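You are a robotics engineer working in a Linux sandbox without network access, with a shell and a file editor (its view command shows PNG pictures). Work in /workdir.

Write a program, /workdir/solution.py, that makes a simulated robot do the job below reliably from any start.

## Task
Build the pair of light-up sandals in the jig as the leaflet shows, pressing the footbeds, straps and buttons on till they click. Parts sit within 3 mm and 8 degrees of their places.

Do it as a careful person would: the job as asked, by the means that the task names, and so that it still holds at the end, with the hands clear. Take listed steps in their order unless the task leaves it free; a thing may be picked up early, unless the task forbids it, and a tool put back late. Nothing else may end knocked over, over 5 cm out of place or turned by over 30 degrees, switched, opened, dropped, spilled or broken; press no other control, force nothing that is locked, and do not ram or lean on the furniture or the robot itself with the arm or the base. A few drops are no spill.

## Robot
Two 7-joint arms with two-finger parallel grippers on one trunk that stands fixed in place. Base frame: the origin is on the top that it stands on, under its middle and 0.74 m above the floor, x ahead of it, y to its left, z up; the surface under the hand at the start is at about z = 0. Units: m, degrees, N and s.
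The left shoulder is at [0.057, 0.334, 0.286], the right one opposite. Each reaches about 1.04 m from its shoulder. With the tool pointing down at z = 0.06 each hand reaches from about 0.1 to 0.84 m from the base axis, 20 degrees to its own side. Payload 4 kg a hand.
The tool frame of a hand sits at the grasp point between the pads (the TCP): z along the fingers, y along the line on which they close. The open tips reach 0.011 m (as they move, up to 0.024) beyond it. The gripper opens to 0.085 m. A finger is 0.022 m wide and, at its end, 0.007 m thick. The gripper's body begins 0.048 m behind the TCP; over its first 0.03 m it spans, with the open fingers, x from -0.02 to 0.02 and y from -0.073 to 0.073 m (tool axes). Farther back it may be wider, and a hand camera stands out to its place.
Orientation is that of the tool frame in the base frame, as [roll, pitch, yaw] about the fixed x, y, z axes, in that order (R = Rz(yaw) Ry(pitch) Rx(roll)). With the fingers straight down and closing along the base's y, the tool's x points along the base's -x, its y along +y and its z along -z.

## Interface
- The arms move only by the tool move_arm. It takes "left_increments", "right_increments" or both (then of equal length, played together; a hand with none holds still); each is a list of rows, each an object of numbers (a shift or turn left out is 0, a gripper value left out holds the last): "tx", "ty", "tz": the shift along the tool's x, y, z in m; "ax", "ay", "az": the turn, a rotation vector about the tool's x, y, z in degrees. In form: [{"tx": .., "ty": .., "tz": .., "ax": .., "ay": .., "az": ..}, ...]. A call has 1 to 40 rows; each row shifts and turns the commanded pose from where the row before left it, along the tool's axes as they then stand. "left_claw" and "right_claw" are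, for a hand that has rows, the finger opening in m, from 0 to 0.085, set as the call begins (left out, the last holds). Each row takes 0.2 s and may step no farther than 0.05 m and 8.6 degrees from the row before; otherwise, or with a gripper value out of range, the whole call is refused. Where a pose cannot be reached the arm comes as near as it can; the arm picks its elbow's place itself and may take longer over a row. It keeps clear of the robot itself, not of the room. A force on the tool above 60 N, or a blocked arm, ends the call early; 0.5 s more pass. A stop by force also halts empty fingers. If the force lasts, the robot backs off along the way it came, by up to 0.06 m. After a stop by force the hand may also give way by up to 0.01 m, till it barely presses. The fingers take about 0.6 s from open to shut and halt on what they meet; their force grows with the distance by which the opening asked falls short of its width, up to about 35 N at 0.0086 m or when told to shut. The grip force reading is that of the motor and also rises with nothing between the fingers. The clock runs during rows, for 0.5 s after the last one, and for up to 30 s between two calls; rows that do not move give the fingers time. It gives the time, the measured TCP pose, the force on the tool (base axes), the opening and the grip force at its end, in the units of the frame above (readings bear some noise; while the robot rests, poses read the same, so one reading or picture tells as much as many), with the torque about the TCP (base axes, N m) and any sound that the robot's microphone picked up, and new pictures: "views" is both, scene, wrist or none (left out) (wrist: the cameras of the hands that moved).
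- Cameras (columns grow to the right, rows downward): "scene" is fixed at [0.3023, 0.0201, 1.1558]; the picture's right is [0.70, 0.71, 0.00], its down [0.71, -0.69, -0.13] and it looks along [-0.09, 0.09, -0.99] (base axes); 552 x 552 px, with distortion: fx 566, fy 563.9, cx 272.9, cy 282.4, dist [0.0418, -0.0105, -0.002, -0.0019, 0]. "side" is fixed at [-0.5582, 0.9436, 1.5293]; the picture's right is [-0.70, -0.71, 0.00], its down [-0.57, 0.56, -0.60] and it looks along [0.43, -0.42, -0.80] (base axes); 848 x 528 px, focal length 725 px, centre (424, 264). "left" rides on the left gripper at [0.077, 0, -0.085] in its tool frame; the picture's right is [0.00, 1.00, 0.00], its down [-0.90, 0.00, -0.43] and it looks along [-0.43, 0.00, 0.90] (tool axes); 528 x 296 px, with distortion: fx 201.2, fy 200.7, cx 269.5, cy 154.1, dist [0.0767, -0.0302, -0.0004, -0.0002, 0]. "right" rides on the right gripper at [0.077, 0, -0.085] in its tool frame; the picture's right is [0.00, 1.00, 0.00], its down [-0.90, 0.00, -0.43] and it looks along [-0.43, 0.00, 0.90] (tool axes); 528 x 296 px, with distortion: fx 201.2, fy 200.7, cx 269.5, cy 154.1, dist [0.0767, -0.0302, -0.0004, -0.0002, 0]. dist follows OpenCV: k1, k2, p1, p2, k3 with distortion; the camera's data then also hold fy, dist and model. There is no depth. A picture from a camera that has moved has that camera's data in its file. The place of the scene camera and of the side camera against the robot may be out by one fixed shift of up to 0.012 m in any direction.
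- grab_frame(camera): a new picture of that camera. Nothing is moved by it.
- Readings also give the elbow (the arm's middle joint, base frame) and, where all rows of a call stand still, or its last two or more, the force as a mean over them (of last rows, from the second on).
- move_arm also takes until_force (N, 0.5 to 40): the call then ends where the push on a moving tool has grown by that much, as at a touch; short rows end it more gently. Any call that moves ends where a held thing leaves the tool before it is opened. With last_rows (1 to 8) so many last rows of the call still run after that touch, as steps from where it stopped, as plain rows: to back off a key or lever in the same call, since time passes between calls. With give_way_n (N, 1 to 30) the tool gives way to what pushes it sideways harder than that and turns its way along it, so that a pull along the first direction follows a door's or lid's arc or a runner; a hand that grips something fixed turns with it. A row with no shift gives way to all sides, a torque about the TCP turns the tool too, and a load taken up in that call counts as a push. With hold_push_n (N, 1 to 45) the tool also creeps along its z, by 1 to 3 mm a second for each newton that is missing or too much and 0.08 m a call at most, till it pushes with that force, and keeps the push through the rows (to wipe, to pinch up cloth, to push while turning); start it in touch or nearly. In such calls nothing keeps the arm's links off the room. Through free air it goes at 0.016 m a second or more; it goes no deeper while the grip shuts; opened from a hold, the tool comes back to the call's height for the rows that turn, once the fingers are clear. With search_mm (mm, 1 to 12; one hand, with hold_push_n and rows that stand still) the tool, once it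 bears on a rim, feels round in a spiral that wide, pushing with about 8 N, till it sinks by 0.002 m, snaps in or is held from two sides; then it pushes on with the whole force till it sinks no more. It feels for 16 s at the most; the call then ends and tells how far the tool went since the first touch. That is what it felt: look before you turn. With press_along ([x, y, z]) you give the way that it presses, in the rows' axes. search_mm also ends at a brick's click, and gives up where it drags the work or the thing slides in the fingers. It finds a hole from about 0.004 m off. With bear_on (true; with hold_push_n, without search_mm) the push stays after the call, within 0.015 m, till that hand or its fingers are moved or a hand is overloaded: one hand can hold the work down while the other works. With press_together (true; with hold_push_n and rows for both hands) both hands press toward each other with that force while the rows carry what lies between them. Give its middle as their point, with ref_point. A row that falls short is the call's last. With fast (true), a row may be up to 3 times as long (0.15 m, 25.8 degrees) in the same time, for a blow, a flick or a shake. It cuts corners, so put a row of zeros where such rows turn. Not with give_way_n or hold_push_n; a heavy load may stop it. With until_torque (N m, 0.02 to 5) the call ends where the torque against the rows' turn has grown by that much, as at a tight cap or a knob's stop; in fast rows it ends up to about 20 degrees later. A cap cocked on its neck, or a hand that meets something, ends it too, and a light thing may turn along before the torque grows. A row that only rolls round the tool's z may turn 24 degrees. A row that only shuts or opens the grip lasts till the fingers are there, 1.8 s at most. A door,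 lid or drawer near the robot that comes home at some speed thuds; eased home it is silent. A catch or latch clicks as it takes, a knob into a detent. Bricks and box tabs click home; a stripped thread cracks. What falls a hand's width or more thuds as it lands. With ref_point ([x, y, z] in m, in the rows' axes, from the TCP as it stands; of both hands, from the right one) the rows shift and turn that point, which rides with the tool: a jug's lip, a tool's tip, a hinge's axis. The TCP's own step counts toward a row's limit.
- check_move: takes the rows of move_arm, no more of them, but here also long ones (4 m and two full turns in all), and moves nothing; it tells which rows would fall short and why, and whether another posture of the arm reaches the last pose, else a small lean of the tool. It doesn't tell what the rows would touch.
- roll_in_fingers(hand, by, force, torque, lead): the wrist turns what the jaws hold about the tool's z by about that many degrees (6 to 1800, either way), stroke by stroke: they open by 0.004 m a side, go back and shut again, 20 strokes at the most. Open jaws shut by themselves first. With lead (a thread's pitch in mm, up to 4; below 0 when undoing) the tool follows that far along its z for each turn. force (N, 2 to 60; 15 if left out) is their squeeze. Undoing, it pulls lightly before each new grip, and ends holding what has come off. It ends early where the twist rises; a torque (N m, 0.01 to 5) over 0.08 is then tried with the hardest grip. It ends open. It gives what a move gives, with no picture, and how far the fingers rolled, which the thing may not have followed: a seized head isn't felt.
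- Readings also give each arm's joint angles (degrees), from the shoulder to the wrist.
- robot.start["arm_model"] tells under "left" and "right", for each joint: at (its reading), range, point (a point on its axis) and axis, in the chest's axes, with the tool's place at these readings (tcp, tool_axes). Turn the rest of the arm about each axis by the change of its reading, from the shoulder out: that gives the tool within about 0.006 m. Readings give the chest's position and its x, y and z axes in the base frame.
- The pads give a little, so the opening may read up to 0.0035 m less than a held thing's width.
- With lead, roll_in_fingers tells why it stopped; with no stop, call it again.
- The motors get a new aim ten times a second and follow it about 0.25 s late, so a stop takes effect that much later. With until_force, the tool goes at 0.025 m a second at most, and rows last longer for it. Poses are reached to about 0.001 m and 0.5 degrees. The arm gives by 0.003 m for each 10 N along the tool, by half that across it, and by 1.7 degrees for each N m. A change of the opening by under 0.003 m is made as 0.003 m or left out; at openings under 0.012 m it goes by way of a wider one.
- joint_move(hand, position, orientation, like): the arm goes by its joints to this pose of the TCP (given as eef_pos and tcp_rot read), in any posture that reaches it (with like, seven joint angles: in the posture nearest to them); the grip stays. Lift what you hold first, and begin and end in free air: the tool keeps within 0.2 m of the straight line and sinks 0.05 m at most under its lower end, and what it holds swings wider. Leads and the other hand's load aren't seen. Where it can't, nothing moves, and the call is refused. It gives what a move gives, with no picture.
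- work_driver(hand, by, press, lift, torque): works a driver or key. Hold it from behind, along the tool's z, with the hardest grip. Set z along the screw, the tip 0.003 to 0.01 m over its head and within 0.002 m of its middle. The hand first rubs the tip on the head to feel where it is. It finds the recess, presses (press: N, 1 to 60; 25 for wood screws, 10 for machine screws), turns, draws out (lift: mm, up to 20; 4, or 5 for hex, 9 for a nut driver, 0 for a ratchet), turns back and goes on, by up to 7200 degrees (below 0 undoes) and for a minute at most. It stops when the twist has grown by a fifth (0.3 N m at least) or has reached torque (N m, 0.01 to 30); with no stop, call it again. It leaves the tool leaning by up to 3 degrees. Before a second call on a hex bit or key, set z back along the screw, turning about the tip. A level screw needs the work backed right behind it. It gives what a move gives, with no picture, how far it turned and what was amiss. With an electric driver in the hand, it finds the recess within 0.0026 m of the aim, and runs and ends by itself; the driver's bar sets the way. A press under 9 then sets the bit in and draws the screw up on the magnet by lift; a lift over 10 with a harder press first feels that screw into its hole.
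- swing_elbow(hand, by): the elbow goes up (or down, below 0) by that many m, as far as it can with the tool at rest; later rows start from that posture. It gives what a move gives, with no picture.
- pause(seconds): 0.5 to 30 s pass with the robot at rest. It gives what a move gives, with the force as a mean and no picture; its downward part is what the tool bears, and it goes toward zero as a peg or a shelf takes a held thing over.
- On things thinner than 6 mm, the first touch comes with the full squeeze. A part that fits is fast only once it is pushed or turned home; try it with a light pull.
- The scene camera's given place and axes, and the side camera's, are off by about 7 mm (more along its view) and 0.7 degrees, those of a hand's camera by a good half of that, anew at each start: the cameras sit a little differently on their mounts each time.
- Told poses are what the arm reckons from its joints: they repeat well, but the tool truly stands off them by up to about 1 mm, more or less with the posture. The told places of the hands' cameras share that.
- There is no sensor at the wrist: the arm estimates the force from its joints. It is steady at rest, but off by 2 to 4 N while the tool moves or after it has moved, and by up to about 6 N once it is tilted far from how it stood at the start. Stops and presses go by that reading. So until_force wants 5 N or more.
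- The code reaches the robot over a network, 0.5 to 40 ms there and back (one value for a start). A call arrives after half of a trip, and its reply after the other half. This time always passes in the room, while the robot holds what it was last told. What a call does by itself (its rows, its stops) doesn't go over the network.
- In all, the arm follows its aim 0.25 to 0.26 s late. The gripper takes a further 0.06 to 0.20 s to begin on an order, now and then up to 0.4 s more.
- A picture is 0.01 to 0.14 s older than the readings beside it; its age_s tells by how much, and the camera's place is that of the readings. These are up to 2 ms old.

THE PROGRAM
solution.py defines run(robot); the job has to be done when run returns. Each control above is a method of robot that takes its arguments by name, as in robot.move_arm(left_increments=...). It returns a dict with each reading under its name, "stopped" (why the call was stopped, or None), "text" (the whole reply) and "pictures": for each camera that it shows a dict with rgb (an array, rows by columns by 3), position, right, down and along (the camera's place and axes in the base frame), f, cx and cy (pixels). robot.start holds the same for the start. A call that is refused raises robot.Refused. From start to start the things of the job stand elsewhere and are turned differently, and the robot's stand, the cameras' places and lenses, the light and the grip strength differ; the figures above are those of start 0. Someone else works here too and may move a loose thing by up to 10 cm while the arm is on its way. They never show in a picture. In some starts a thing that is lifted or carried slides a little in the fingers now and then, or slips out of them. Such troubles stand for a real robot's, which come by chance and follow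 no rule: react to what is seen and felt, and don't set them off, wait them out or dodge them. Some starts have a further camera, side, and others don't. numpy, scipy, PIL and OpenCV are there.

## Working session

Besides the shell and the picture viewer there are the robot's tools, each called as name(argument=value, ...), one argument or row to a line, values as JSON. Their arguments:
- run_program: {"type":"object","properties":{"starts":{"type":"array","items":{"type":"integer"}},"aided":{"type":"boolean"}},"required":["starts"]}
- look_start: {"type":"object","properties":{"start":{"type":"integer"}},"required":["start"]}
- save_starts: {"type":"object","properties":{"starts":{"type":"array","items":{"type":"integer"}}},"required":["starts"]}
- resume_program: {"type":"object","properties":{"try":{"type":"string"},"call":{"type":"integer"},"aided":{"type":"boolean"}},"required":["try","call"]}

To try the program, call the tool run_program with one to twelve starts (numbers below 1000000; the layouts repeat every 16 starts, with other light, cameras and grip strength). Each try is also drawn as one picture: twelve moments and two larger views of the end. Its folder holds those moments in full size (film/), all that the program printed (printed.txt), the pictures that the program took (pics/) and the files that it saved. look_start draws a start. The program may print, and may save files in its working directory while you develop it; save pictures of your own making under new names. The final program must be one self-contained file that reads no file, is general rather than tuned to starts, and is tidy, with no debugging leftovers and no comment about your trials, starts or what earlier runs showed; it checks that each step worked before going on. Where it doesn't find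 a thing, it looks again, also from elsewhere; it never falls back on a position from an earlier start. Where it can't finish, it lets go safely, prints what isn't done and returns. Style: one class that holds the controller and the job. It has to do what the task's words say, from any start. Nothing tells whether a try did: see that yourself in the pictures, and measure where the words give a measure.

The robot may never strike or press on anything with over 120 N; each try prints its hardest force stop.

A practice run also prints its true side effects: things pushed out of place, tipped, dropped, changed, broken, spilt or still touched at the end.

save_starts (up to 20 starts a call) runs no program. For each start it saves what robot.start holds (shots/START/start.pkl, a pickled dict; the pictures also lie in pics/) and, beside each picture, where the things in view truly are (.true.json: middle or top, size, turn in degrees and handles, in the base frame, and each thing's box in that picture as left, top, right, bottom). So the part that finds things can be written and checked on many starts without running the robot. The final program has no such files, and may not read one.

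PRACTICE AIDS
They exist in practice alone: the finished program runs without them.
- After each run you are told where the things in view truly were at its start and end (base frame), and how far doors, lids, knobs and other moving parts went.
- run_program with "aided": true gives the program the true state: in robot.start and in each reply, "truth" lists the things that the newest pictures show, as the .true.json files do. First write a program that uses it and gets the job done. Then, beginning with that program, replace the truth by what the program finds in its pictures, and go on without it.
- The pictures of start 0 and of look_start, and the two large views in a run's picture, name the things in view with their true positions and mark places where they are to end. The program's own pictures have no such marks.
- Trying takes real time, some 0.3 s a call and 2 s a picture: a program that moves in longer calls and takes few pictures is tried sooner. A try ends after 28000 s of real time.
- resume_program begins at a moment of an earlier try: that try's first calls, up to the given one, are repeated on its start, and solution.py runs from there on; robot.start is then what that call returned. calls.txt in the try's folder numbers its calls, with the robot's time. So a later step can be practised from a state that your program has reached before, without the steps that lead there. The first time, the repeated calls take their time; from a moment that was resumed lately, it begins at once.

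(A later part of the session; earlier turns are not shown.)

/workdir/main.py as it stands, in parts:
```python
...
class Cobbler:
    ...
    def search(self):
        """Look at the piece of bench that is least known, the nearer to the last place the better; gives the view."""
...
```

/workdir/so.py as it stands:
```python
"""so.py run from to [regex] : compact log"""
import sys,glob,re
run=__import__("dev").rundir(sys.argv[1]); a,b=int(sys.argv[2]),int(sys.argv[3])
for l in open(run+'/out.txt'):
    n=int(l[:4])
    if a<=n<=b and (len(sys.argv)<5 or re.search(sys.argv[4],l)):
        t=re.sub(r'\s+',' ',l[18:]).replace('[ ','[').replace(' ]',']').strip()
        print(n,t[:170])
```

```bash
cd /workdir; cat src/6_pick.py
```

```text
    # ------------------------------------------------------------ planning a grip

    def obstacles(self, parts, around):
        """Points on the jig and on these parts within the gripper's span of a place."""
        dots = np.vstack([carry(pose, model["dots"]) for model, pose in [(self.jig_model, self.jig), *self.bodies(parts)]])
        return dots[length((dots - around)[:, :2]) < np.minimum(0.11 + 2 * dots[:, 2], 0.2)]

    @staticmethod
    def finger_room(tool, width, dots):
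        """Least distance of these points from the gripper as it straddles something of this width."""
        half, tip = width / 2 + MARGIN, tip_reach(width)
        x, y, z = carry(inv(tool), dots).T
        boxes = [(0, 0.011, half + 0.008, tip), (0, 0.009, half + 0.019, tip - 0.014), (0, 0.02, half + 0.032, tip - 0.036),
                 (0, 0.04, 0.073, -0.048), (0.078, 0.023, 0.025, -0.072), (-0.04, 0.028, 0.03, -0.097)]
        return math.sqrt(min(((abs(x - ahead) - deep).clip(0) ** 2 + (abs(y) - wide).clip(0) ** 2
                              + (z - end).clip(0) ** 2).min(initial=0.01) for ahead, deep, wide, end in boxes))

    def fitting_holds(self, kind, poses, dots):
        """The holds in which a part that stands upright in one of these poses can be taken and then fitted.

        A hold has a cost, the tool's pose, the part's width, the span to be straddled, and the turn that the closing
        fingers give the part."""
        point, width, along_x = kind["grip"]
        for pose, yaw in itertools.product(poses, (0, 180)):
            options = []
            for offset in (0, 0.004, -0.004):
                tool = pose @ frame(point, down(yaw + 90 * along_x)) @ frame([offset, 0, -tip_reach(width)])
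                room = self.finger_room(tool, width, dots)
                if room > 0.001:
                    options.append((150 * abs(offset) + 2 * math.exp(-room / 0.004), tool))
            if options:
                cost, tool = min(options, key=lambda option: option[0])
                yield dict(cost=cost, tool=tool, width=width, span=width, turn=frame(), final=True)

    def fetching_holds(self, kind, pose, dots, skews):
        """The holds in which a part can be taken however it lies, to be set down more nearly upright."""
        own = carry(pose, kind["model"]["dots"])
        for (point, width, along_x), yaw, skew, lean in itertools.product(
                kind["handles"], range(0, 360, min(kind["period"], 180)), skews, (0, 14, -14, 26, -26, 38, 47, *LEANS)):
            handle, tip, span = carry(pose, point), tip_reach(width), width + 0.0005 * abs(skew)
            swing = frame(handle, yaw=skew) @ frame(-handle)
            axis = (swing @ pose)[:3, :3] @ turn(Z, yaw + 90 * along_x) @ Y
            slope, options = math.degrees(math.asin(np.clip(axis[2], -1, 1))), []
            rot = down(math.degrees(math.atan2(-axis[0], axis[1]))) @ turn(X, -slope) @ turn(Y, lean)
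            wanted = upright_lean(rot.T @ (swing @ pose)[:3, :3])
            cost = abs(lean) / 36 + abs(slope) / 20 + abs(skew) / 20 + abs(wanted - np.clip(wanted, *LEANS)) / 12
            for offset, depth in itertools.product((0, 0.004, -0.004, 0.008, -0.008), (0.007, 0.002, -0.001)):
                tool = frame(handle, rot) @ frame([offset, 0, depth - tip])
                tool = raised(tool, max(own[:, 2].min() + 0.002 - tip_height(tool, width), 0))
                x, _, z = carry(inv(tool), handle)
                inset = min(0.0095 - abs(x), tip - z)
                if abs(slope) < 35 and inset > -0.0015 and span + 2 * MARGIN < OPEN:
                    options.append((cost + 100 * abs(x) + math.exp(-inset / 0.002), tool))
            for cost, tool in sorted(options, key=lambda option: option[0]):
                _, y, z = carry(inv(tool), own).T
                near = np.vstack([dots, own[(abs(y) > span / 2 + 0.002) & (z < tip - 0.014) | (z < -0.045)]])
                room = self.finger_room(tool, span, near)
                if room > 0.001 and self.finger_room(raised(tool, 0.02), span, near) > 0.001:
                    yield dict(cost=cost + 2 * math.exp(-room / 0.004), tool=tool, width=width, span=span, turn=swing,
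                               final=False)
                    break

    def seat(self, side, kind):
        """Where a part belongs."""
        sandal = self.sandals[side]
        if "stud" in kind:
            strap = sandal[kind["stud"]]
            return strap["pose"] @ frame((kind["seat"] - strap["kind"]["seat"]) * Z)
        if sandal:
            return sandal[side + " outsole"]["pose"] @ frame(kind["seat"])
        return self.jig @ frame(np.array([NEST_X[side], 0, NEST_FLOOR]) / 1000)

    def ways_in(self, side, kind, grip):
        """Paths of the tool down to the part's seat, for a part that lies so in the hand, and how crowded they are.

        Fingers well behind their proper place would catch on the outsole's rim, which narrows toward the heel."""
        seat, support = self.seat(side, kind), self.sandals[side].get(kind.get("stud"))
        dots = self.obstacles([part for part in self.built() if part is not support], seat[:3, 3])
        tools, (point, width, _) = [twin @ inv(grip) for twin in twins(kind, seat)], kind["grip"]
        rooms = np.array([self.finger_room(raised(tool, 0 if kind["force"] else kind["inside"]), width, dots)
                          for tool in tools])
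        behind = [(inv(seat) @ tool)[1, 3] < point[1] - 0.0065 for tool in tools]
        return ([[raised(tool, LIFT - seat[2, 3]), tool] for tool in tools],
                np.where(behind, np.inf, 2 * np.exp(-rooms / 0.004)))

    def onward_costs(self, side, kind, grips):
        """For each hand and each of these grips, the cost of taking the part to its seat."""
        paths, crowding = (np.concatenate(column) for column in zip(*(self.ways_in(side, kind, grip) for grip in grips)))
        return np.array([(self.rank(hand, paths, kind["grip"][1])[0] + crowding).reshape(len(grips), -1).min(1)
                         for hand in SIDES])

    def approach(self, side, part):
        """Bring a hand above the part, if possible in a hold in which it can fit it; gives the hand and the hold.

        The hold also tells how the part lies between the open fingers, and between the closed ones."""
        kind, pose = part["kind"], part["pose"]
        dots = self.obstacles([other for other in self.loose + self.built() if other is not part], pose[:3, 3])
        for holds in (self.fitting_holds(kind, twins(kind, pose) if side and on_bench(pose) else [], dots),
                      self.fetching_holds(kind, pose, dots, [0]), self.fetching_holds(kind, pose, dots, [18, -18, 32, -32])):
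            holds = [dict(hold, lie=inv(hold["tool"]) @ pose, grip=inv(hold["tool"]) @ hold["turn"] @ pose) for hold in holds
                     if all(length(twist(inv(hold["tool"]) @ tool) * np.repeat([20, 1], 3)) > 0.3 for tool in self.shunned)]
            if holds:
                costs, tools, spans, grips = ([hold[key] for hold in holds] for key in ("cost", "tool", "span", "grip"))
                costs = np.array(costs) + (self.onward_costs(side, kind, grips) if holds[0]["final"] else 0)
                reached = self.reach(SIDES, [[raised(tool, LIFT), tool] for tool in tools], costs,
                                     openings=np.array(spans) + 2 * MARGIN)
                if reached:
                    return reached[0], holds[reached[1]]
        self.shunned, self.hindrance = [], self.neighbour(part)
        if self.hindrance is None:
            self.forget(part)
            self.lose(pose[:3, 3], fallen=not on_bench(pose))
        raise RuntimeError("no hand can get at it")

    def neighbour(self, part):
        """One of the loose parts that stand closest and highest around this one, or None."""
        options = [(0.0, None)]
        for other in self.loose:
            dots = carry(other["pose"], other["kind"]["model"]["dots"]) - middle(part["kind"], part["pose"])
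            if other is not part:
                options.append(((0.045 + 2 * dots[:, 2] - length(dots[:, :2])).max() * self.random.uniform(0.3, 1), other))
        return best_of(options)[1]

    # ------------------------------------------------------------ picking up and putting down

    def look_again(self, hand, part):
        """The part as a new picture shows it, or None."""
        view, kind = self.look(hand), part["kind"]
        self.forget(part)
        self.take_stock(view)
        for other in self.loose:
            if other["kind"] is kind and length((other["pose"] - part["pose"])[:3, 3]) < 0.02:
                return other
        pose, quality = self.fit(view, kind["model"], part["pose"], (3, 3, 0, 0, 0, 5 * (kind["period"] > 30)))
        if quality < 0.6 or any(self.overlap(other, part) for other in self.loose):
            return None
        self.loose.append(dict(part, pose=pose))
        return self.loose[-1]

    def hover(self, side, part):
        """Hold open fingers above the part, seen anew if it can be; gives the part, the hand and the hold."""
        for _ in range(4):
            hand, hold = self.approach(side, part)
            self.straddle = hold["span"] + 2 * MARGIN
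            self.move(hand, claw=self.straddle, rest=2)
            seen = self.look_again(hand, part) if on_bench(part["pose"]) else part
            if seen is None and any(self.overlap(other, part) for other in self.loose):
                break
            part = seen or part
            part["pose"] = min(twins(part["kind"], part["pose"]),
                               key=lambda pose: length(twist(inv(self.aim[hand] @ hold["lie"]) @ pose)[3:]))
            tool = part["pose"] @ inv(hold["lie"])
            miss = twist(inv(self.aim[hand]) @ raised(tool, LIFT))
            dots = self.obstacles([other for other in self.loose + self.built() if other is not part], tool[:3, 3])
            if length(miss[:3]) < 0.008 and length(miss[3:]) < 0.27 and self.finger_room(tool, hold["span"], dots) > 0.0005:
                return part, hand, hold
        self.lose(part["pose"][:3, 3])
        raise RuntimeError("it isn't where it was")

    def look_closely(self, hand, part):
        """The part with its pose as it is seen from just above; raises if it isn't there."""
        kind, pose, sure = part["kind"], part["pose"], any(part is other for other in self.loose)
        pose, quality = self.fit(self.look(hand), kind["model"], pose, (2, 2, 0, 0, 0, 6 * (kind["period"] > 30)),
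                                 (5, 3, 2) if sure else (8, 5, 3, 2))
        if quality < (0.4 if sure else 0.55):
            self.rise(hand)
            pose, part = part["pose"], sure and self.look_again(hand, part)
            if not part or length((part["pose"] - pose)[:3, 3]) > 0.002:
                self.lose(pose[:3, 3])
                raise RuntimeError("it isn't where it was")
        part["pose"] = pose
        return part

    def pick(self, side, part):
        """Take the part up; tells whether the grip is one in which it can be fitted."""
        self.last_place = part["pose"][:3, 3]
        part, hand, hold = self.hover(side, part)
        kind, tool = part["kind"], part["pose"] @ inv(hold["lie"])
        self.shunned.append(tool)
        above = carry(part["pose"], kind["model"]["dots"])[:, 2].max() - tip_height(tool, hold["span"]) + 0.016
        touched = self.move(hand, raised(tool, above), rest=1, until_force=7)
        if not touched and on_bench(part["pose"]):
            part = self.look_closely(hand, part)
            tool = part["pose"] @ inv(hold["lie"])
            self.move(hand, raised(tool, above))
        self.forget(part)
        if touched or self.move(hand, tool, step=0.004, until_force=7) or not self.grasp(hand, kind, hold, tool):
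            self.lose(part["pose"][:3, 3], fallen=True)
            raise RuntimeError("the fingers didn't get hold of it")
        self.move(hand, raised(self.aim[hand], 0.01), step=0.004)
        self.rise(hand)
        if hold["final"]:
            self.see_load(self.look(hand))
        return hold["final"]

    def grasp(self, hand, kind, hold, tool):
        """Close the fingers, which are meant to be at this tool pose; tells whether they hold the part.

        As a soft part gives way the robot may take it for lost and halt the fingers; they are then told anew."""
        claw = hold["width"] - SQUEEZE
        for _ in range(6):
            before = self.opening(hand)
            if self.move(hand, claw=claw, rest=3):
                claw = min(claw, self.opening(hand) - LEAST_STROKE)
            elif abs(self.opening(hand) - before) < 0.0004:
                break
        if self.is_empty(hand) or self.opening(hand) > hold["width"] + 0.005:
            return False
        grip = nudge(twist(inv(self.tool(hand)) @ tool) * [1, 0, 1, 0, 1, 0]) @ hold["grip"]
        self.held = dict(hand=hand, kind=kind, grip=grip, width=hold["width"], gap=self.opening(hand), trusted=True)
        self.straddle = hold["width"] + 2 * MARGIN
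        self.feel_load()
        return True

    def is_empty(self, hand):
        return self.reading[hand + "_finger_force"] < 1.5 or self.opening(hand) < 0.0012

    def feel_load(self):
        """Follow the held part as it squashes or springs back between the fingers; raises if it is gone."""
        held, hand = self.held, self.held["hand"]
        force, gap = self.reading[hand + "_finger_force"], self.opening(hand)
        if self.is_empty(hand):
            self.held = None
            self.lose(self.tool(hand)[:3, 3], fallen=True)
            raise RuntimeError("it slipped out of the fingers")
        grip = raised(held["grip"], tip_reach(gap) - tip_reach(held["gap"]))
        share = min((gap + force / PAD_STIFFNESS) / held["width"], 1)
        held.update(grip=grip, gap=gap, model=squashed(held["kind"]["model"], grip, share))

    def see_load(self, view):
        """Update how the part lies in the hand from this picture; gives how far it has shifted."""
        held, tool = self.held, view["tool"]
        dots, before = held["model"]["dots"], tool @ held["grip"]
        spread = ((0.7, 0.5, 0.1, 0.2, 0.4, 1) if held["kind"]["period"] == 360 else
                  (0.7, 0.03, 0.05, 0.03, 0.2, 0.4 if np.ptp(dots) > 0.045 else 0.03))
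        pose, quality = self.fit(view, held["model"], before, spread, (4, 3, 2), tool @ frame(tip_reach(held["gap"]) * Z))
        if quality < 0.3:
            return 0.0
        held["grip"], view["hiders"][1] = inv(tool) @ pose, (held["model"], pose)
        return length(carry(pose, dots) - carry(before, dots)).max()

    def let_go(self, hand):
        self.held = None
        self.move(hand, claw=max(self.straddle, self.opening(hand)), rest=2)
        self.rise(hand)

    def rise(self, hand):
        """Go straight up, slowly at first, to the height for travelling."""
        centres, radii = self.balls(hand, self.joints(hand)[None], self.opening(hand))
        missing = LIFT - (centres[0, :, 2] - radii).min()
        if missing > 0.006:
            heights = np.r_[0.004, 0.009, 0.015, np.arange(0.03, missing, 0.02), missing, missing].clip(0, missing)
            self.play(hand, [raised(self.aim[hand], height) for height in heights])

    def get_clear(self):
        """Free the working hand from whatever it was doing; it keeps what it holds properly."""
        if self.active and not self.held and self.reading[self.active + "_finger_force"] > 1:
            self.let_go(self.active)
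        elif self.active:
            self.rise(self.active)

    def free_poses(self, kind, rest):
        """Poses on the bench in which a part that rests so would lie clear of everything, with their costs."""
        tree = cKDTree(np.vstack([carry(pose, model["dots"])[:, :2] for model, pose in
                                  [(self.jig_model, self.jig), *self.bodies(self.loose + self.built())]]))
        dots = carry(rest, kind["model"]["dots"][::len(kind["model"]["dots"]) // 60 + 1])
        for cell, unseen in zip(self.cells, self.unseen):
            place = carry(self.jig, cell) * [1, 1, 0]
            if abs(cell[1]) < 0.25 and abs(cell[0]) < 0.55 and abs(cell[:2]).max() > 0.12:
                spans = [length((place - arm["shoulder"])[:2]) for arm in self.arms.values()]
                for yaw in range(0, 360, 45):
                    points = carry(frame(place, yaw=yaw), dots)
                    room = min(tree.query(points[:, :2])[0].min(), self.room_gap(points).min())
                    if room > 0.015:
                        awkward = sum(max(0.3 - span, span - 0.62, 0) for span in spans)
                        yield 10 * awkward + unseen + 2 * math.exp(-room / 0.02), frame(place, yaw=yaw) @ rest

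    def set_aside(self, side):
        """Put the held part down on a free spot, as nearly upright as the hand can lean.

        If it is upright and meant for a side, the spot is one from which a hand can take it to its seat."""
        hand, kind, grip, width = (self.held[key] for key in ("hand", "kind", "grip", "width"))
        wanted = upright_lean(grip)
        for attempt in range(8):
            lean = np.clip(wanted, *np.multiply(LEANS, 1 - attempt // 2 * 0.2))
            rest = frame(rot=down(0, lean)) @ grip
            upright, dots = abs(lean - wanted) < 10, carry(rest, kind["model"]["dots"])
            rest = frame([*-dots.mean(0)[:2], -dots[:, 2].min()]) @ rest
            above = max(-tip_height(rest @ inv(grip), width), 0)
            spots = sorted(self.free_poses(kind, rest), key=lambda spot: spot[0] + self.random.uniform(0, 0.5 + attempt))
            paths, costs, regrips = [], [], []
            for cost, pose in spots[:120]:
                tool, dots = raised(pose @ inv(grip), above), self.obstacles(self.loose + self.built(), pose[:3, 3])
                flat = frame(pose[:3, 3] * [1, 1, 0], yaw=heading(pose))
                holds = list(self.fitting_holds(kind, [flat], dots))
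                if len(holds) == 2 and self.finger_room(tool, width, dots) > 0.006:
                    paths.append([raised(tool, LIFT), tool])
                    costs.append(cost + holds[0]["cost"])
                    regrips += [[raised(hold["tool"], LIFT), hold["tool"]] for hold in holds]
                    next_grips = [inv(hold["tool"]) @ flat for hold in holds]
            if paths and side and upright:
                again = np.array([self.rank(other, regrips, OPEN)[0].reshape(-1, 2) for other in SIDES])
                costs = costs + (again + self.onward_costs(side, kind, next_grips)[:, None]).min((0, 2)).clip(0, 20)
            reached = paths and self.reach([hand], paths, np.array(costs))
            if reached and self.put_down(paths[reached[1]][1], upright):
                return
        raise RuntimeError("there is no free spot for it")

    def put_down(self, tool, upright):
        """Lower the held part to the bench and let go of it, unless a new picture shows something in the way."""
        hand, kind, width, pose = self.held["hand"], self.held["kind"], self.held["width"], tool @ self.held["grip"]
        self.take_stock(self.look(hand))
        dots = self.obstacles(self.loose, tool[:3, 3])
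        gap = cKDTree(carry(pose, kind["model"]["dots"])[:, :2]).query(dots[:, :2])[0].min(initial=1)
        if gap < 0.008 or self.finger_room(tool, width, dots) < 0.003:
            return False
        self.move(hand, raised(tool, 0.025))
        self.move(hand, raised(tool, -0.006), step=0.003, until_force=5)
        self.last_place = pose[:3, 3] * [1, 1, 0]
        if upright and self.held["trusted"] and abs(self.tool(hand) - tool)[2, 3] < 0.004:
            self.loose.append(dict(kind=kind, pose=frame(self.last_place, yaw=heading(pose)), worth=1.0))
        else:
            self.lose(self.last_place, fallen=True)
        self.let_go(hand)
        return True
```

```bash
cd /workdir; cat src/7_place.py src/9_end.py; cat dev.py
```

```text
    # ------------------------------------------------------------ fitting a part

    def see_support(self, view, side, kind):
        """Update the poses of the jig and all in it from what the part goes into or onto, or from its neighbour."""
        side = side if self.sandals[side] else self.other(side)
        sandal = self.sandals[side]
        support = sandal.get(kind.get("stud", side + " outsole"))
        model, before = (support["kind"]["model"], support["pose"]) if support else (self.jig_model, self.jig)
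        if support and kind["family"] != "brown" and "stud" not in kind:
            model = outsole_shape(side, min(len(sandal) - bool(self.held), 3))
        pose, quality = self.fit(view, model, before, (1.5, 1.5, 0.1, 0.03, 0.03, 1), (4, 3, 2),
                                 others=self.bodies([part for part in self.built() if part is not support]))
        if quality < 0.3:
            raise RuntimeError("its seat isn't where it should be")
        self.jig = pose @ inv(before) @ self.jig
        for part in self.built():
            part["pose"] = pose @ inv(before) @ part["pose"]

    def align(self, side, hand, kind, near):
        """Look at the part and its seat; gives the pose of the tool at which the part would sit in it.

        Near its pocket an inlay's edges can't be told from the pocket's."""
        view = self.look(hand)
        if (kind["force"] or not near) and self.see_load(view) > 0.0025:
            raise RuntimeError("it has slid in the fingers")
        self.see_support(view, side, kind)
        return min((seat @ inv(self.held["grip"]) for seat in twins(kind, self.seat(side, kind))),
                   key=lambda tool: length(twist(inv(self.aim[hand]) @ tool)[3:]))

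    def enter(self, hand, kind, home):
        """Lower the part over its seat, at one spot after the other, till it goes past the rim."""
        for x, y in [(0, 0), *circle(0.0009, 6)[[0, 3, 1, 4, 2, 5]], *circle(0.0018, 12)]:
            spot = home @ frame([x, y, 0])
            self.move(hand, raised(spot, kind["entry"] + 0.0034))
            if self.sink(hand, raised(spot, kind["inside"])):
                return
            self.move(hand, raised(self.aim[hand], 0.004))
        self.held["trusted"] = False
        raise RuntimeError("it doesn't go into its seat")

    def push(self, hand, force):
        """Push straight down till a click is heard or the force is reached, then ease off."""
        for _ in range(round(force / STIFFNESS / 0.002) + 3):
            if self.clicked or self.lag(hand) * STIFFNESS > force:
                break
            self.move(hand, raised(self.aim[hand], -0.002))
        self.move(hand, raised(self.aim[hand], max(self.lag(hand) - 0.0005, 0)), step=0.004)

    def press_from_above(self, hand, kind, seat, force):
        """Press on the part with the finger tips; gives how far it then stands above its seat."""
        y, top, opening = kind["top"]
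        tool = frame(carry(seat, np.array([0, y, top + tip_reach(opening)])), self.aim[hand][:3, :3])
        self.move(hand, raised(tool, 0.035), claw=opening, rest=3)
        self.move(hand, raised(tool, -0.001), step=0.004, until_force=7)
        self.push(hand, force)
        height = (self.tool(hand) - tool)[2, 3]
        self.rise(hand)
        return height

    def confirm(self, side, hand, kind):
        """Count the part as fitted if it clicks or lies flush and, if it is an outsole, is seen in its nest."""
        seat = self.seat(side, kind)
        if not kind["clicks"]:
            fitted = self.press_from_above(hand, kind, seat, 7) < 0.0012
        else:
            if not self.clicked:
                self.press_from_above(hand, kind, seat, 38)
            fitted = self.clicked
        if fitted and not self.sandals[side]:
            view = self.look(hand)
            view["hiders"].append((kind["model"], seat))
            self.see_support(view, side, kind)
            seat, quality = self.fit(view, kind["model"], self.seat(side, kind), (1.5, 1.5, 0.1, 0.03, 0.03, 3),
                                     others=self.bodies(self.built()))
            fitted = quality > 0.5 and length((seat - self.seat(side, kind))[:3, 3]) < 0.002
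        if fitted:
            self.sandals[side][kind["name"]] = dict(kind=kind, pose=seat)
        return fitted

    def place(self, side):
        """Bring the held part into its seat and push it home."""
        hand, kind = self.held["hand"], self.held["kind"]
        if not self.reach([hand], *self.ways_in(side, kind, self.held["grip"])):
            raise RuntimeError("the hand can't get to its seat")
        home = self.align(side, hand, kind, near=False)
        self.move(hand, raised(home, kind["entry"] + 0.008), rest=4)
        home = self.align(side, hand, kind, near=True)
        self.clicked = False
        self.enter(hand, kind, home)
        if kind["force"]:
            self.push(hand, kind["force"])
        else:
            self.straddle = self.held["width"] + LEAST_STROKE
        self.let_go(hand)
        if not self.confirm(side, hand, kind):
            self.lose(home[:3, 3], fallen=True)
            raise RuntimeError("it doesn't sit in its seat")

    def settle(self, part):
        """If the part is an inlay that has fallen into an empty pocket, press it in; tells whether it sits there now."""
        kind = part["kind"]
        for side, name in self.todo():
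            if name == kind["name"] and not kind["force"] and length(
                    middle(kind, part["pose"]) - middle(kind, self.seat(side, kind))) < 0.008:
                grip = inv(frame((kind["top"][1] + tip_reach(0)) * Z, down(90)))
                reached, self.clicked = self.reach(SIDES, *self.ways_in(side, kind, grip)), False
                if reached and self.confirm(side, reached[0], kind):
                    self.forget(part)
                    return True
        return False

    # ------------------------------------------------------------ the job

    def install(self, side, kind):
        """Bring a part of this kind to its seat, beginning again from wherever it lies after a mishap."""
        self.last_place, self.shunned = carry(self.jig, X * (-0.4 if side == "left" else 0.4)), []
        for _ in range(20):
            try:
                self.get_clear()
                if self.held:
                    self.set_aside(side if self.held["kind"] is kind else None)
                hindrance, self.hindrance = self.hindrance, None
                if hindrance:
                    self.pick(None, hindrance)
                    continue
                part = self.find(kind)
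                if part is None:
                    break
                if not self.settle(part) and self.pick(side, part):
                    self.place(side)
                if kind["name"] in self.sandals[side]:
                    return
            except self.troubles as trouble:
                self.note(f"{kind['name']} for the {side} sandal: {trouble}")
        raise RuntimeError(f"the {kind['name']} for the {side} sandal couldn't be fitted")

    def todo(self):
        return [(side, step.format(side)) for step in STEPS for side in SIDES
                if step.format(side) not in self.sandals[side]]

    def prepare(self):
        """Find the jig and the leaflet, learn how both hands' cameras sit, and find the parts."""
        views = [self.as_view(name, picture) for name, picture in self.robot.start["pictures"].items()]
        self.find_jig(views)
        views = self.find_leaflet([view for view in views if view["name"] in SIDES])
        self.park("right")
        close_ups = self.calibrate("left") + self.calibrate("right")
        self.find_leaflet([dict(view, camera=view["tool"] @ self.mount[view["name"]]) for view in views])
        for view in close_ups:
            self.take_stock(view)
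        self.survey()

    def finish(self):
        """Put down what is still in the hand, if need be right where it is, and take the hands clear."""
        for attempt in range(4):
            try:
                self.get_clear()
                if self.held and attempt < 2:
                    self.set_aside(None)
                elif self.held:
                    self.move(self.active, raised(self.aim[self.active], -0.3), step=0.008, until_force=6)
                    self.let_go(self.active)
                return self.active and self.park(self.active)
            except self.troubles as trouble:
                self.note(trouble)

    def build(self):
        try:
            self.prepare()
            while self.todo():
                side, name = self.todo()[0]
                self.install(side, self.kinds[name])
        except self.troubles as trouble:
            self.note(trouble)
        self.finish()
        left = [f"{name} of the {side} sandal" for side, name in self.todo()]
        self.note("not done: " + ", ".join(left) if left else "both sandals are built")

def run(robot):
    Cobbler(robot).build()
"""Recording wrapper and replay robot (development only)."""
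import pickle, sys, traceback, numpy as np
np.set_printoptions(precision=2,suppress=True,linewidth=220)
class Recorder:
    def __init__(s,robot,start=None):
        s._r=robot; s.start=start or robot.start; s.Refused=robot.Refused; s._f=open('log.pkl','wb'); pickle.dump(('start',{},start or robot.start),s._f); s.n=0
    def __getattr__(s,name):
        def call(**kw):
            s.n+=1
            try: out=getattr(s._r,name)(**kw)
            except s.Refused as e:
                pickle.dump((name,kw,str(e)),s._f); s._f.flush(); s.refusals=s.__dict__.get('refusals',0)+1; raise
            pickle.dump((name,kw,out),s._f); s._f.flush(); return out
        return call
def records(path):
    out=[]
    with open(path,'rb') as f:
        while True:
            try: out.append(pickle.load(f))
            except (EOFError,pickle.UnpicklingError): return out
            if isinstance(out[-1],tuple) and out[-1][0]=='offset': out+=[('skip',{},'')]*(out.pop()[2])
class End(BaseException): pass
class Replay:
    class Refused(Exception): pass
        s.log=records(path); s.start=s.log[0][2]; s.n=0
    def __getattr__(s,name):
        def call(**kw):
            s.n+=1
            if s.n>=len(s.log) or s.log[s.n][0]!=name: raise End(f'call {s.n}: {name}')
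            out=s.log[s.n][2]
            if isinstance(out,str): raise s.Refused(out)
            return out
        return call
import types, cv2
def views(path,mounts=None):
    """Cobbler and {call number: view} of a recorded run."""
    import main
    L=records(path); c=main.Cobbler(types.SimpleNamespace(start=L[0][2],Refused=KeyError)); V={}
    if mounts: c.mount.update(mounts)
    for i,(n,kw,out) in enumerate(L):
        if isinstance(out,str): continue
        if 'left_eef_pos' in out: c.reading=out
        if n=='grab_frame': V[i]=c.as_view(kw['camera'],out['pictures'][kw['camera']])
    return c,V,L
def overlay(c,v,things,centre=None,half=(264,148),scale=2,others=(),cam=None,colors=[(0,255,0),(255,0,255),(255,255,0),(0,255,255)]):
    from main import inv,carry
    cam=v['camera'] if cam is None else cam
    ctr=np.array([264,148.]) if centre is None else c.pixels(v,carry(inv(cam),np.array(centre,float))); half=np.broadcast_to(half,2)
    M=np.array([[scale,0,(half[0]-ctr[0])*scale],[0,scale,(half[1]-ctr[1])*scale]])
    im=cv2.warpAffine(v['rgb'],M,(int(2*half[0]*scale),int(2*half[1]*scale)),flags=cv2.INTER_CUBIC).clip(0,255).astype(np.uint8)
    for k,(m,P) in enumerate(things):
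        p=c.outline(v,m,inv(cam)@P,[(a,inv(cam)@b) for a,b in others if a is not m])[0]; at=c.pixels(v,carry(inv(cam)@P,p))
        for a in at@M[:,:2].T+M[:,2]: cv2.circle(im,tuple(np.round(a*16).astype(int).tolist()),12,colors[k%len(colors)],-1,cv2.LINE_AA,4)
    return im

def traced(base):
    """Subclass that writes what it does into out.txt and its fits into fits.pkl."""
    import main, time
    from main import twist, inv, heading, length
    class T(base):
        patience=10
        def __init__(s,robot):
            s.out=open('out.txt','w'); s.fits=open('fits.pkl','wb'); s.t0=time.time(); s.depth=0; s.ctx=[]
            base.__init__(s,robot)
        def w(s,*a):
            print(f"{s.robot.n:4d} {s.reading['time']:6.1f} r{time.time()-s.t0:4.0f}",'  '*len(s.ctx),*a,file=s.out,flush=True)
        def note(s,*a):
            s.w('NOTE',*a)
            base.note(s,f'#{s.robot.n}',*[str(x)[:130] for x in a]); s.notes=getattr(s,'notes',0)+1
            if s.notes>s.patience: raise End()
        def fit(s,view,model,pose,spread,*a,**k):
            P,q=base.fit(s,view,model,pose,spread,*a,**k)
            who=sys._getframe(1).f_code.co_name
            if not who.startswith('recognise'):
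                d=twist(inv(pose)@P); s.w('fit',who,'q%.2f'%q,'d',d[:3]*1e3,np.degrees(d[3:]),'at',P[:3,3]*1e3,'%.1f'%heading(P))
                pickle.dump(dict(n=s.robot.n,who=who,view={k_:v for k_,v in view.items() if k_!='rgb'},model=model,before=pose,pose=P,q=q,others=k.get('others',())),s.fits); s.fits.flush()
            return P,q
        def play(s,hand,poses,claw=None,**how):
            try: return base.play(s,hand,poses,claw,**how)
            finally:
                r=s.reading; who=[f.name for f in traceback.extract_stack()[-4:-1] if f.name not in('move','play')][-1]
                extra={k:v for k,v in r.items() if not k.startswith(('left','right','chest')) and k not in('text','time','pictures','truth') and v}
                s.w(who,hand[0],'z%.1f'%(s.tool(hand)[2,3]*1e3),'err',(s.tool(hand)-s.aim[hand])[:3,3]*1e3,'F',r[hand+'_contact_force'],'w%.1f'%(r[hand+'_gripper_width']*1e3),'g',r[hand+'_finger_force'],extra or '')
    def wrapm(name,show):
        def f(s,*a,**k):
            s.w('>',name,show(s,*a)); s.ctx.append(name)
            try: return getattr(super(T,s),name)(*a,**k)
            finally: s.ctx.pop()
        setattr(T,name,f)
    def snap(s,side,kind):
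        pack=lambda p:dict(p,kind=p['kind']['name'])
        st={k:getattr(s,k) for k in STATE}; st.update(loose=[pack(p) for p in s.loose],sandals={a:{n:pack(p) for n,p in d.items()} for a,d in s.sandals.items()})
        pickle.dump(st,open(f'state_{s.robot.n}.pkl','wb'))
        return f"==== {side} {kind['name']}"
    wrapm('install',snap)
    wrapm('pick',lambda s,side,p:f"{p['pose'][:2,3]*1e3} {heading(p['pose']):.0f} worth {p['worth']:.2f}")
    wrapm('place',lambda s,*a:'')
    wrapm('set_aside',lambda s,*a:'')
    wrapm('press_from_above',lambda s,*a:'')
    wrapm('search',lambda s,*a:'')
    wrapm('enter',lambda s,h,k,home:f"home z {home[2,3]*1e3:.1f}")
    wrapm('travel',lambda s,h,t,q:f"{h} {t[:3,3]*1e3} yaw {heading(t):.0f} lean {np.degrees(np.arccos(-t[2,2].clip(-1,1))):.0f}")
    return T

STATE='reading aim resting mount jig leaflet unseen active straddle arms random last_place interest'.split()
def resumed(cls,robot,run,n):
    """cls in the state that it had at call n of that run."""
    import glob
    d=rundir(run); r=Recorder(robot,pickle.load(open(d+'/log.pkl','rb'))[2]); r.n=n
    pickle.dump(('offset',{},n),r._f)
    c=cls(r); st=pickle.load(open(f'{d}/state_{n}.pkl','rb')); un=lambda p:dict(p,kind=c.kinds[p['kind']])
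    c.__dict__.update(st); c.loose=[un(p) for p in c.loose]; c.sandals={a:{k:un(p) for k,p in x.items()} for a,x in c.sandals.items()}
    c.prepare=lambda:True
    return c

def go(c):
    import time
    t=time.time()
    try: c.build()
    except End: print('gave up')
    print('refusals',c.robot.__dict__.get('refusals',0),'real %.0f'%(time.time()-t))

def rundir(key):
    import glob
    a,_,b=key.partition('_')
    return glob.glob(f'/workdir/runs/{int(a):03d}_start{b or "*"}')[0]

def offline(run,n,cls=None):
    """A Cobbler in the state of call n of that run, without a robot."""
    import main
    d=rundir(run); start=pickle.load(open(d+'/log.pkl','rb'))[2]
    c=(cls or main.Cobbler)(types.SimpleNamespace(start=start,Refused=KeyError)); st=pickle.load(open(f'{d}/state_{n}.pkl','rb')); un=lambda p:dict(p,kind=c.kinds[p['kind']])
    arms=c.arms; c.__dict__.update(st); c.arms=arms; c.loose=[un(p) for p in c.loose]; c.sandals={a:{k:un(p) for k,p in x.items()} for a,x in c.sandals.items()}
    return c

def replay(run,n,cls=None):
    """A Cobbler in the state of call n of that run, with a robot that repeats the run's replies from there."""
    c=offline(run,n,cls); r=Replay(rundir(run)+'/log.pkl'); r.n=n; c.robot=r; c.troubles=(RuntimeError,r.Refused)
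    return c
```

```bash
cd /workdir; cat ed.py build.py; cat tmp/grips.py; cat tmp/shifts2.py; cat tmp/cover0.py; ls runs | tr '\n' ' '
```

```text
"""rep(file, old, new): exact single replacement"""
def rep(f,a,b):
    p='/workdir/src/'+f; s=open(p).read(); assert s.count(a)==1,(f,s.count(a),a[:60]); open(p,'w').write(s.replace(a,b))
def between(f,a,b,new):
    p='/workdir/src/'+f; s=open(p).read(); i=s.index(a); j=s.index(b,i) if b else len(s); open(p,'w').write(s[:i]+new+s[j:])
import glob
open('/workdir/main.py','w').write(''.join(open(f).read() for f in sorted(glob.glob('/workdir/src/*.py'))).rstrip()+'\n')
import sys,re,glob,collections
G=collections.defaultdict(list)
for f in sorted(glob.glob(f'runs/{sys.argv[1]}_*/out.txt')):
    cur=None; seq=[]
    for l in open(f):
        m=re.search(r'==== \w+ (.*)',l)
        if m: cur=m.group(1).replace('left ','').replace('right ','')
        m=re.search(r' (grasp|pick|rise) . z.* w([-\d.]+) g ([-\d.]+)(.*)',l)
        if m and (m.group(1)=='grasp' or seq):
            seq.append('%s/%.0f%s'%(m.group(2),float(m.group(3)),'!' if 'left the tool' in m.group(4) else '')+(' |' if m.group(1)=='pick' else ''))
            if m.group(1)=='rise': G[cur].append(' '.join(seq)); seq=[]
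for k,v in G.items():
    if k in sys.argv[2:] or len(sys.argv)<3:
        print(k); [print('   ',x) for x in v[:22]]
import sys,dev,glob,re,numpy as np,collections,main
from main import *
R=collections.defaultdict(list)
for d in sorted(sum((glob.glob(f'runs/{int(r):03d}_*') for r in sys.argv[2:]),[])):
    F=dev.records(d+'/fits.pkl'); names={}; cur=None; stage={}
    for l in open(d+'/out.txt'):
        if '====' in l: cur=l.split('====')[1].split()[-2:]; cur=cur[-1] if cur[-1] in('outsole','footbed') else cur[0]
        if '> pick' in l: k=0
        if 'fit see_load' in l: names[int(l[:4])]=cur,k; k+=1
    for f in F:
        if f['who']=='see_load':
            dots=f['model']['dots']; T=f['view']['tool']@frame(0.022*Z); d6=twist(inv(T)@f['pose']@inv(f['before'])@T); s=abs(d6[0])*1e3 if 'x' in sys.argv[1] else length(d6[:3])*1e3 if 't' in sys.argv[1] else np.degrees(length(d6[3:]))
            R[names[f['n']]].append((round(s,1),round(f['q'],2),d[5:].replace('_start','_').lstrip('0'),f['n']))
for k in sorted(R):
    v=sorted(R[k]); q=np.array([x[1] for x in v]); print(k,len(v),'med',v[len(v)//2][0],'q %.2f %.2f'%(np.percentile(q,5),np.median(q)),'top',' '.join(f'{a}({c}#{e})' for a,b,c,e in v[-4:]))
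import sys,dev,main,numpy as np,pickle,time
from main import *
from multiprocessing import Pool
c=dev.offline('19_33',481); c.loose=[]; c.sandals={s:{} for s in SIDES}
def one(seed):
    r=np.random.default_rng(seed)
    c.jig=frame([r.choice([0.275,0.275,r.uniform(0.2,0.275)]),r.uniform(-0.2,0.18),0],yaw=-90); c.leaflet=c.jig@frame([r.uniform(-0.05,0.05),r.uniform(0.2,0.24),0],yaw=r.uniform(-6,6))
    for hand in SIDES:
        base=c.arms[hand]['shoulder']*[1,1,0]; c.resting[hand]=c.balls(hand,np.radians([[0,-16,0,74,0,73,0]]),OPEN)
    name=r.choice(['light module','arch shank','ball cushion','toe strap','instep strap','heel strap','round button','flower button']); kind=c.kinds[name]
    while True:
        pose=c.jig@frame([r.uniform(-0.58,0.58),r.uniform(-0.27,0.27),0],yaw=r.uniform(0,360)); d=carry(pose,kind['model']['dots'])
        if c.room_gap(d).min()>0.015 and (abs(carry(inv(c.jig),d)[:,:2]).max(1)>0.13).all(): break
    dots=c.obstacles([],pose[:3,3]); res=[]
    for var in ('plain','skew','roll'):
        H=[]
        for s in ([0] if var=='plain' else (-20,20) if var=='skew' else (-12,12)):
            if var=='roll':
                H+=[(k,frame(t[:3,3],turn(np.cross(t[:3,1],Z),s)@t[:3,:3]),w) for k,t,w in c.fetching_holds(kind,pose,dots)]
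            else: H+=[(k,t,w+0.0005*abs(s)) for k,t,w in c.fetching_holds(kind,pose@frame(yaw=s),dots) if w+0.0005*abs(s)<0.08]
        ok=bool(H) and any(np.isfinite(c.rank(hand,[[raised(t,LIFT),t] for _,t,_ in H],np.array([w for *_,w in H])+0.006)[0]).any() for hand in SIDES)
        res.append(ok)
        if ok and var=='plain': break
    return name,res,c.jig[:2,3],pose[:2,3],heading(pose),carry(inv(c.jig),pose[:3,3])[:2],(inv(c.leaflet)@pose)[:2,3]
R=Pool(2).map(one,range(1500))
for n,res,j,p,y,rel,lf in R:
    if not res[0]: print('%-14s'%n,[int(x) for x in res],'jig',(j*1e3).round(),'at',(p*1e3).round(),round(y),'rel',(rel*1e3).round(),'leaf',(lf*1e3).round())
002_start5 003_start0 004_start0 005_start0 006_start0 007_start0 007_start13 007_start15 007_start2 007_start3 007_start4 007_start6 007_start9 008_start4 009_start4 010_start4 011_start4 012_start4 013_start4 014_start4 015_start4 016_start0 016_start1 016_start2 017_start10 017_start11 017_start12 017_start14 017_start16 017_start17 017_start7 017_start8 018_start18 018_start19 018_start20 018_start21 018_start22 018_start23 018_start24 018_start25 019_start26 019_start28 019_start29 019_start30 019_start32 019_start33 019_start39 019_start40 020_start34 020_start35 020_start36 020_start37 020_start38 020_start41 020_start42 020_start43 020_start44 020_start45 020_start49 020_start55 
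```

```bash
cd /workdir; ./py tmp/grips.py 2>&1 | tail -40; ./py tmp/shifts2.py 2>&1 | tail -40
```

```text
Traceback (most recent call last):
  File "/workdir/tmp/grips.py", line 3, in <module>
    for f in sorted(glob.glob(f'runs/{sys.argv[1]}_*/out.txt')):
                                      ~~~~~~~~^^^
IndexError: list index out of range
```

```bash
cd /workdir; cat > tmp/widths.py <<'E'
import sys,re,glob,collections,numpy as np
G=collections.defaultdict(list)
for f in sorted(glob.glob('runs/01[89]_*/out.txt')+glob.glob('runs/02*/out.txt')):
    cur=None; last=None
    for l in open(f):
        m=re.search(r'==== \w+ (.*)',l)
        if m: cur=m.group(1).replace('left ','').replace('right ','')
        m=re.search(r' grasp . z.* w([-\d.]+) g ([-\d.]+)',l)
        if m: last=(round(float(m.group(1))+float(m.group(2))/25,1),float(m.group(2)),f[5:].replace('_start','_')[:-8].lstrip('0'),int(l[:4]))
        elif last: G[cur].append(last); last=None
for k,v in G.items():
    v.sort(); print(k,len(v),'med',v[len(v)//2][:2],'\n  low',v[:5],'\n  high',v[-4:])
E
./py tmp/widths.py; ./py tmp/shifts2.py t 18 19 20
```

```text
None 23 med (40.9, 15.0) 
  low [(17.0, 14.7, '18_25', 57), (17.0, 16.3, '18_18', 82), (17.3, 11.9, '18_22', 37), (17.3, 12.3, '18_23', 187), (19.5, 18.7, '18_21', 68)] 
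  high [(52.9, 11.6, '18_22', 132), (54.2, 0.1, '18_25', 121), (56.6, 5.0, '18_23', 92), (57.0, 4.5, '18_20', 134)]
outsole 55 med (56.2, 5.5) 
  low [(14.5, 0.1, '19_40', 107), (18.6, 20.7, '19_32', 79), (18.7, 19.2, '20_38', 32), (19.2, 17.1, '20_35', 87), (19.2, 17.7, '19_40', 126)] 
  high [(56.8, 4.4, '20_45', 38), (56.8, 6.3, '19_39', 59), (57.0, 7.1, '19_28', 110), (57.1, 4.7, '20_45', 72)]
light module 71 med (21.4, 35.0) 
  low [(15.5, 0.0, '19_39', 169), (16.0, 0.1, '19_39', 261), (21.0, 27.7, '20_45', 198), (21.0, 27.8, '20_45', 126), (21.0, 28.2, '20_45', 149)] 
  high [(28.7, 33.4, '20_35', 187), (28.7, 34.3, '19_28', 147), (28.7, 36.1, '20_49', 160), (28.9, 39.7, '20_42', 116)]
arch shank 65 med (13.4, 36.0) 
  low [(1.4, 34.0, '19_26', 461), (10.4, 39.6, '20_42', 372), (12.8, 32.9, '20_35', 257), (12.9, 31.0, '20_41', 291), (13.0, 31.8, '20_44', 223)] 
  high [(39.1, 37.8, '20_42', 329), (39.2, 38.9, '20_36', 208), (39.3, 41.5, '19_26', 439), (39.8, 42.0, '19_32', 210)]
ball cushion 43 med (33.9, 29.6) 
  low [(33.5, 27.6, '20_45', 305), (33.5, 28.1, '20_41', 417), (33.6, 27.7, '19_29', 383), (33.6, 32.1, '20_37', 278), (33.6, 33.4, '20_42', 451)] 
  high [(34.2, 36.5, '20_34', 272), (34.2, 41.8, '19_32', 287), (34.3, 34.1, '19_32', 335), (34.3, 36.6, '19_30', 277)]
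footbed 53 med (41.1, 15.4) 
  low [(40.6, 16.0, '20_37', 383), (40.6, 18.3, '19_32', 365), (40.6, 18.3, '20_34', 349), (40.6, 18.3, '20_34', 395), (40.6, 18.5, '19_32', 408)] 
  high [(52.4, 12.7, '20_45', 425), (52.4, 12.8, '20_41', 448), (52.5, 13.7, '19_29', 443), (60.7, 36.9, '20_42', 612)]
toe strap 44 med (17.1, 16.2) 
  low [(5.7, 34.0, '20_49', 544), (12.4, 0.1, '20_49', 505), (16.7, 17.3, '19_40', 488), (16.7, 17.4, '19_40', 436), (16.8, 17.9, '20_55', 518)] 
  high [(61.8, 4.1, '19_28', 462), (61.8, 4.5, '20_55', 501), (62.3, 5.3, '20_41', 755), (62.7, 4.3, '19_30', 421)]
instep strap 35 med (17.1, 14.5) 
  low [(16.5, 18.6, '20_34', 520), (16.6, 18.9, '20_34', 488), (16.7, 17.3, '19_40', 534), (16.7, 17.6, '19_40', 566), (16.8, 18.4, '20_55', 625)] 
  high [(17.5, 14.3, '19_28', 595), (48.1, 5.8, '20_36', 527), (48.6, 4.7, '20_44', 539), (48.6, 5.4, '19_28', 545)]
heel strap 45 med (47.5, 5.6) 
  low [(7.0, 41.4, '20_34', 583), (7.2, 30.4, '20_44', 654), (44.3, 9.4, '20_55', 718), (45.4, 7.3, '19_32', 584), (45.4, 7.3, '20_37', 574)] 
  high [(48.1, 5.0, '20_36', 652), (48.2, 5.3, '20_43', 643), (48.2, 5.9, '20_43', 704), (48.3, 5.7, '19_30', 610)]
round button 35 med (16.8, 30.9) 
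  low [(16.3, 29.8, '19_29', 1177), (16.3, 30.8, '19_29', 941), (16.3, 31.1, '19_29', 820), (16.4, 31.1, '20_35', 771), (16.4, 31.6, '20_44', 715)] 
  high [(17.2, 40.7, '20_36', 683), (17.2, 40.7, '20_36', 710), (17.2, 42.5, '20_34', 675), (17.3, 40.6, '19_32', 681)]
flower button 25 med (21.7, 34.4) 
  low [(16.1, 26.0, '20_55', 951), (21.2, 29.8, '19_40', 771), (21.3, 31.4, '20_44', 767), (21.3, 32.3, '20_37', 758), (21.4, 38.4, '19_32', 761)] 
  high [(22.1, 39.1, '20_34', 743), (22.2, 42.3, '20_34', 717), (23.8, 36.8, '19_30', 748), (24.0, 40.6, '20_34', 700)]Traceback (most recent call last):
  File "/workdir/tmp/shifts2.py", line 14, in <module>
    for k in sorted(R):
             ~~~~~~^^^
TypeError: '<' not supported between instances of 'str' and 'NoneType'
```

```bash
cd /workdir; sed -i "s/for k in sorted(R):/for k in sorted(R,key=str):/" tmp/shifts2.py; ./py tmp/shifts2.py t 19 20; python3 so.py 20_38 90 175 'NOTE|fit|pick|====' | head -60
```

```text
('arch', 0) 38 med 0.5 q 0.62 0.89 top 1.0(19_28#316) 1.1(20_42#375) 1.1(20_49#259) 1.3(19_32#260)
('arch', 1) 33 med 0.1 q 0.60 0.88 top 0.1(20_35#262) 0.1(20_35#291) 0.2(20_55#287) 0.2(20_55#336)
('ball', 0) 34 med 0.6 q 0.37 0.54 top 1.1(20_49#387) 1.3(20_44#325) 1.3(20_44#355) 1.6(20_37#281)
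('ball', 1) 34 med 0.1 q 0.37 0.59 top 0.4(19_33#374) 0.4(20_49#359) 0.4(19_29#417) 1.0(20_36#306)
('flower', 0) 20 med 0.2 q 0.36 0.71 top 0.6(20_44#796) 0.7(20_34#746) 0.8(20_37#736) 0.9(20_55#954)
('flower', 1) 20 med 0.2 q 0.24 0.58 top 0.4(19_30#771) 0.4(20_37#738) 0.6(20_44#798) 0.6(20_55#919)
('flower', 2) 20 med 0.1 q 0.17 0.58 top 0.3(20_37#740) 0.3(20_34#750) 0.4(20_55#921) 0.6(20_44#800)
('footbed', 0) 45 med 0.3 q 0.82 0.95 top 0.4(20_44#415) 0.5(20_42#566) 0.5(20_41#489) 1.1(20_37#357)
('footbed', 1) 45 med 0.2 q 0.78 0.92 top 0.3(20_36#398) 0.3(20_42#634) 2.4(20_42#548) 3.6(20_45#410)
('footbed', 2) 35 med 0.2 q 0.87 0.93 top 0.4(20_44#419) 0.4(20_41#542) 0.4(19_32#415) 0.5(20_55#479)
('heel', 0) 28 med 0.5 q 0.46 0.64 top 1.2(20_55#688) 1.3(19_32#652) 1.4(20_55#748) 1.9(20_44#626)
('heel', 1) 27 med 0.2 q 0.46 0.65 top 0.4(20_55#690) 0.4(20_37#597) 0.6(19_29#763) 0.7(20_43#617)
('heel', 2) 27 med 0.4 q 0.42 0.59 top 0.6(19_28#635) 0.7(19_30#617) 1.1(19_29#765) 1.1(20_43#619)
('instep', 0) 28 med 0.2 q 0.65 0.77 top 0.5(19_28#566) 0.5(20_41#843) 0.6(20_37#495) 1.1(19_29#601)
('instep', 1) 28 med 0.1 q 0.55 0.69 top 0.4(20_34#525) 0.4(19_32#539) 0.6(19_28#568) 0.7(20_37#497)
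('instep', 2) 28 med 0.2 q 0.74 0.78 top 0.6(20_44#564) 0.7(19_40#573) 0.8(20_44#596) 1.0(20_37#499)
('light', 0) 39 med 0.2 q 0.50 0.63 top 0.5(19_39#134) 0.5(20_41#154) 0.7(20_49#182) 0.8(20_34#184)
('light', 1) 38 med 0.0 q 0.59 0.70 top 0.1(19_40#214) 0.1(20_35#160) 0.2(20_44#150) 1.0(19_28#172)
('outsole', 0) 40 med 0.3 q 0.72 0.88 top 0.5(20_36#76) 0.5(20_35#107) 0.9(19_28#113) 1.0(20_37#83)
('outsole', 1) 40 med 0.1 q 0.66 0.89 top 0.3(20_34#45) 0.3(19_30#89) 0.3(19_40#51) 0.3(19_30#55)
('outsole', 2) 40 med 0.1 q 0.71 0.95 top 0.2(19_32#52) 0.2(19_40#53) 0.3(20_35#58) 0.3(20_34#47)
('round', 0) 28 med 0.8 q 0.27 0.35 top 1.4(20_34#652) 1.4(19_30#701) 1.4(19_40#721) 1.6(19_30#656)
('round', 1) 28 med 0.4 q 0.28 0.40 top 0.8(19_30#703) 0.8(20_34#654) 0.9(20_55#785) 1.4(20_55#810)
('round', 2) 28 med 0.2 q 0.33 0.51 top 0.7(20_41#1069) 0.8(20_55#812) 0.8(20_55#787) 1.0(19_30#705)
('toe', 0) 32 med 0.4 q 0.41 0.55 top 0.8(19_29#556) 0.8(20_41#713) 0.9(19_40#491) 3.7(20_45#547)
('toe', 1) 32 med 0.2 q 0.32 0.49 top 0.4(20_44#466) 0.5(20_43#503) 0.5(19_29#558) 2.2(20_41#581)
('toe', 2) 32 med 0.1 q 0.62 0.81 top 0.2(20_55#569) 0.2(20_37#418) 0.3(19_28#487) 0.4(19_29#560)
90 fit see_load q0.89 d [-0.02 0.05 0.05] [-0.01 0.08 -0.02] at [276.15 -183.04 110.47] -90.0
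90 fit see_support q0.91 d [0.31 -0.04 -0.11] [0. -0.01 -0.21] at [276.27 -76.56 10.92] -90.7
92 fit see_load q0.97 d [0.02 0.04 0.07] [0.04 0.05 -0.02] at [275.19 -182.71 23.44] -89.9
92 fit see_support q0.97 d [-0.51 -0.39 -0.21] [-0. -0.02 0.24] at [275.88 -76.05 10.7] -90.5
110 fit see_support q0.95 d [0.28 0.31 -0.11] [-0. -0.01 -0.07] at [276.19 -76.33 10.59] -90.5
110 fit confirm q0.92 d [-0.08 0.6 -0.13] [0. -0. 0.3] at [276.43 -183.09 10.71] -89.7
110 > install ==== left light module
110 > pick [363.63 262.16] 69 worth 0.34
122 NOTE light module for the left sandal: it isn't where it was
122 > pick [364.99 261.51] 68 worth 0.47
134 NOTE light module for the left sandal: it isn't where it was
134 > pick [364.82 261.6] 68 worth 0.48
146 NOTE light module for the left sandal: it isn't where it was
146 > pick [364.8 261.58] 67 worth 0.47
158 NOTE light module for the left sandal: it isn't where it was
158 > pick [364.61 261.6] 68 worth 0.46
170 NOTE light module for the left sandal: it isn't where it was
170 > pick [364.97 261.51] 68 worth 0.46
```

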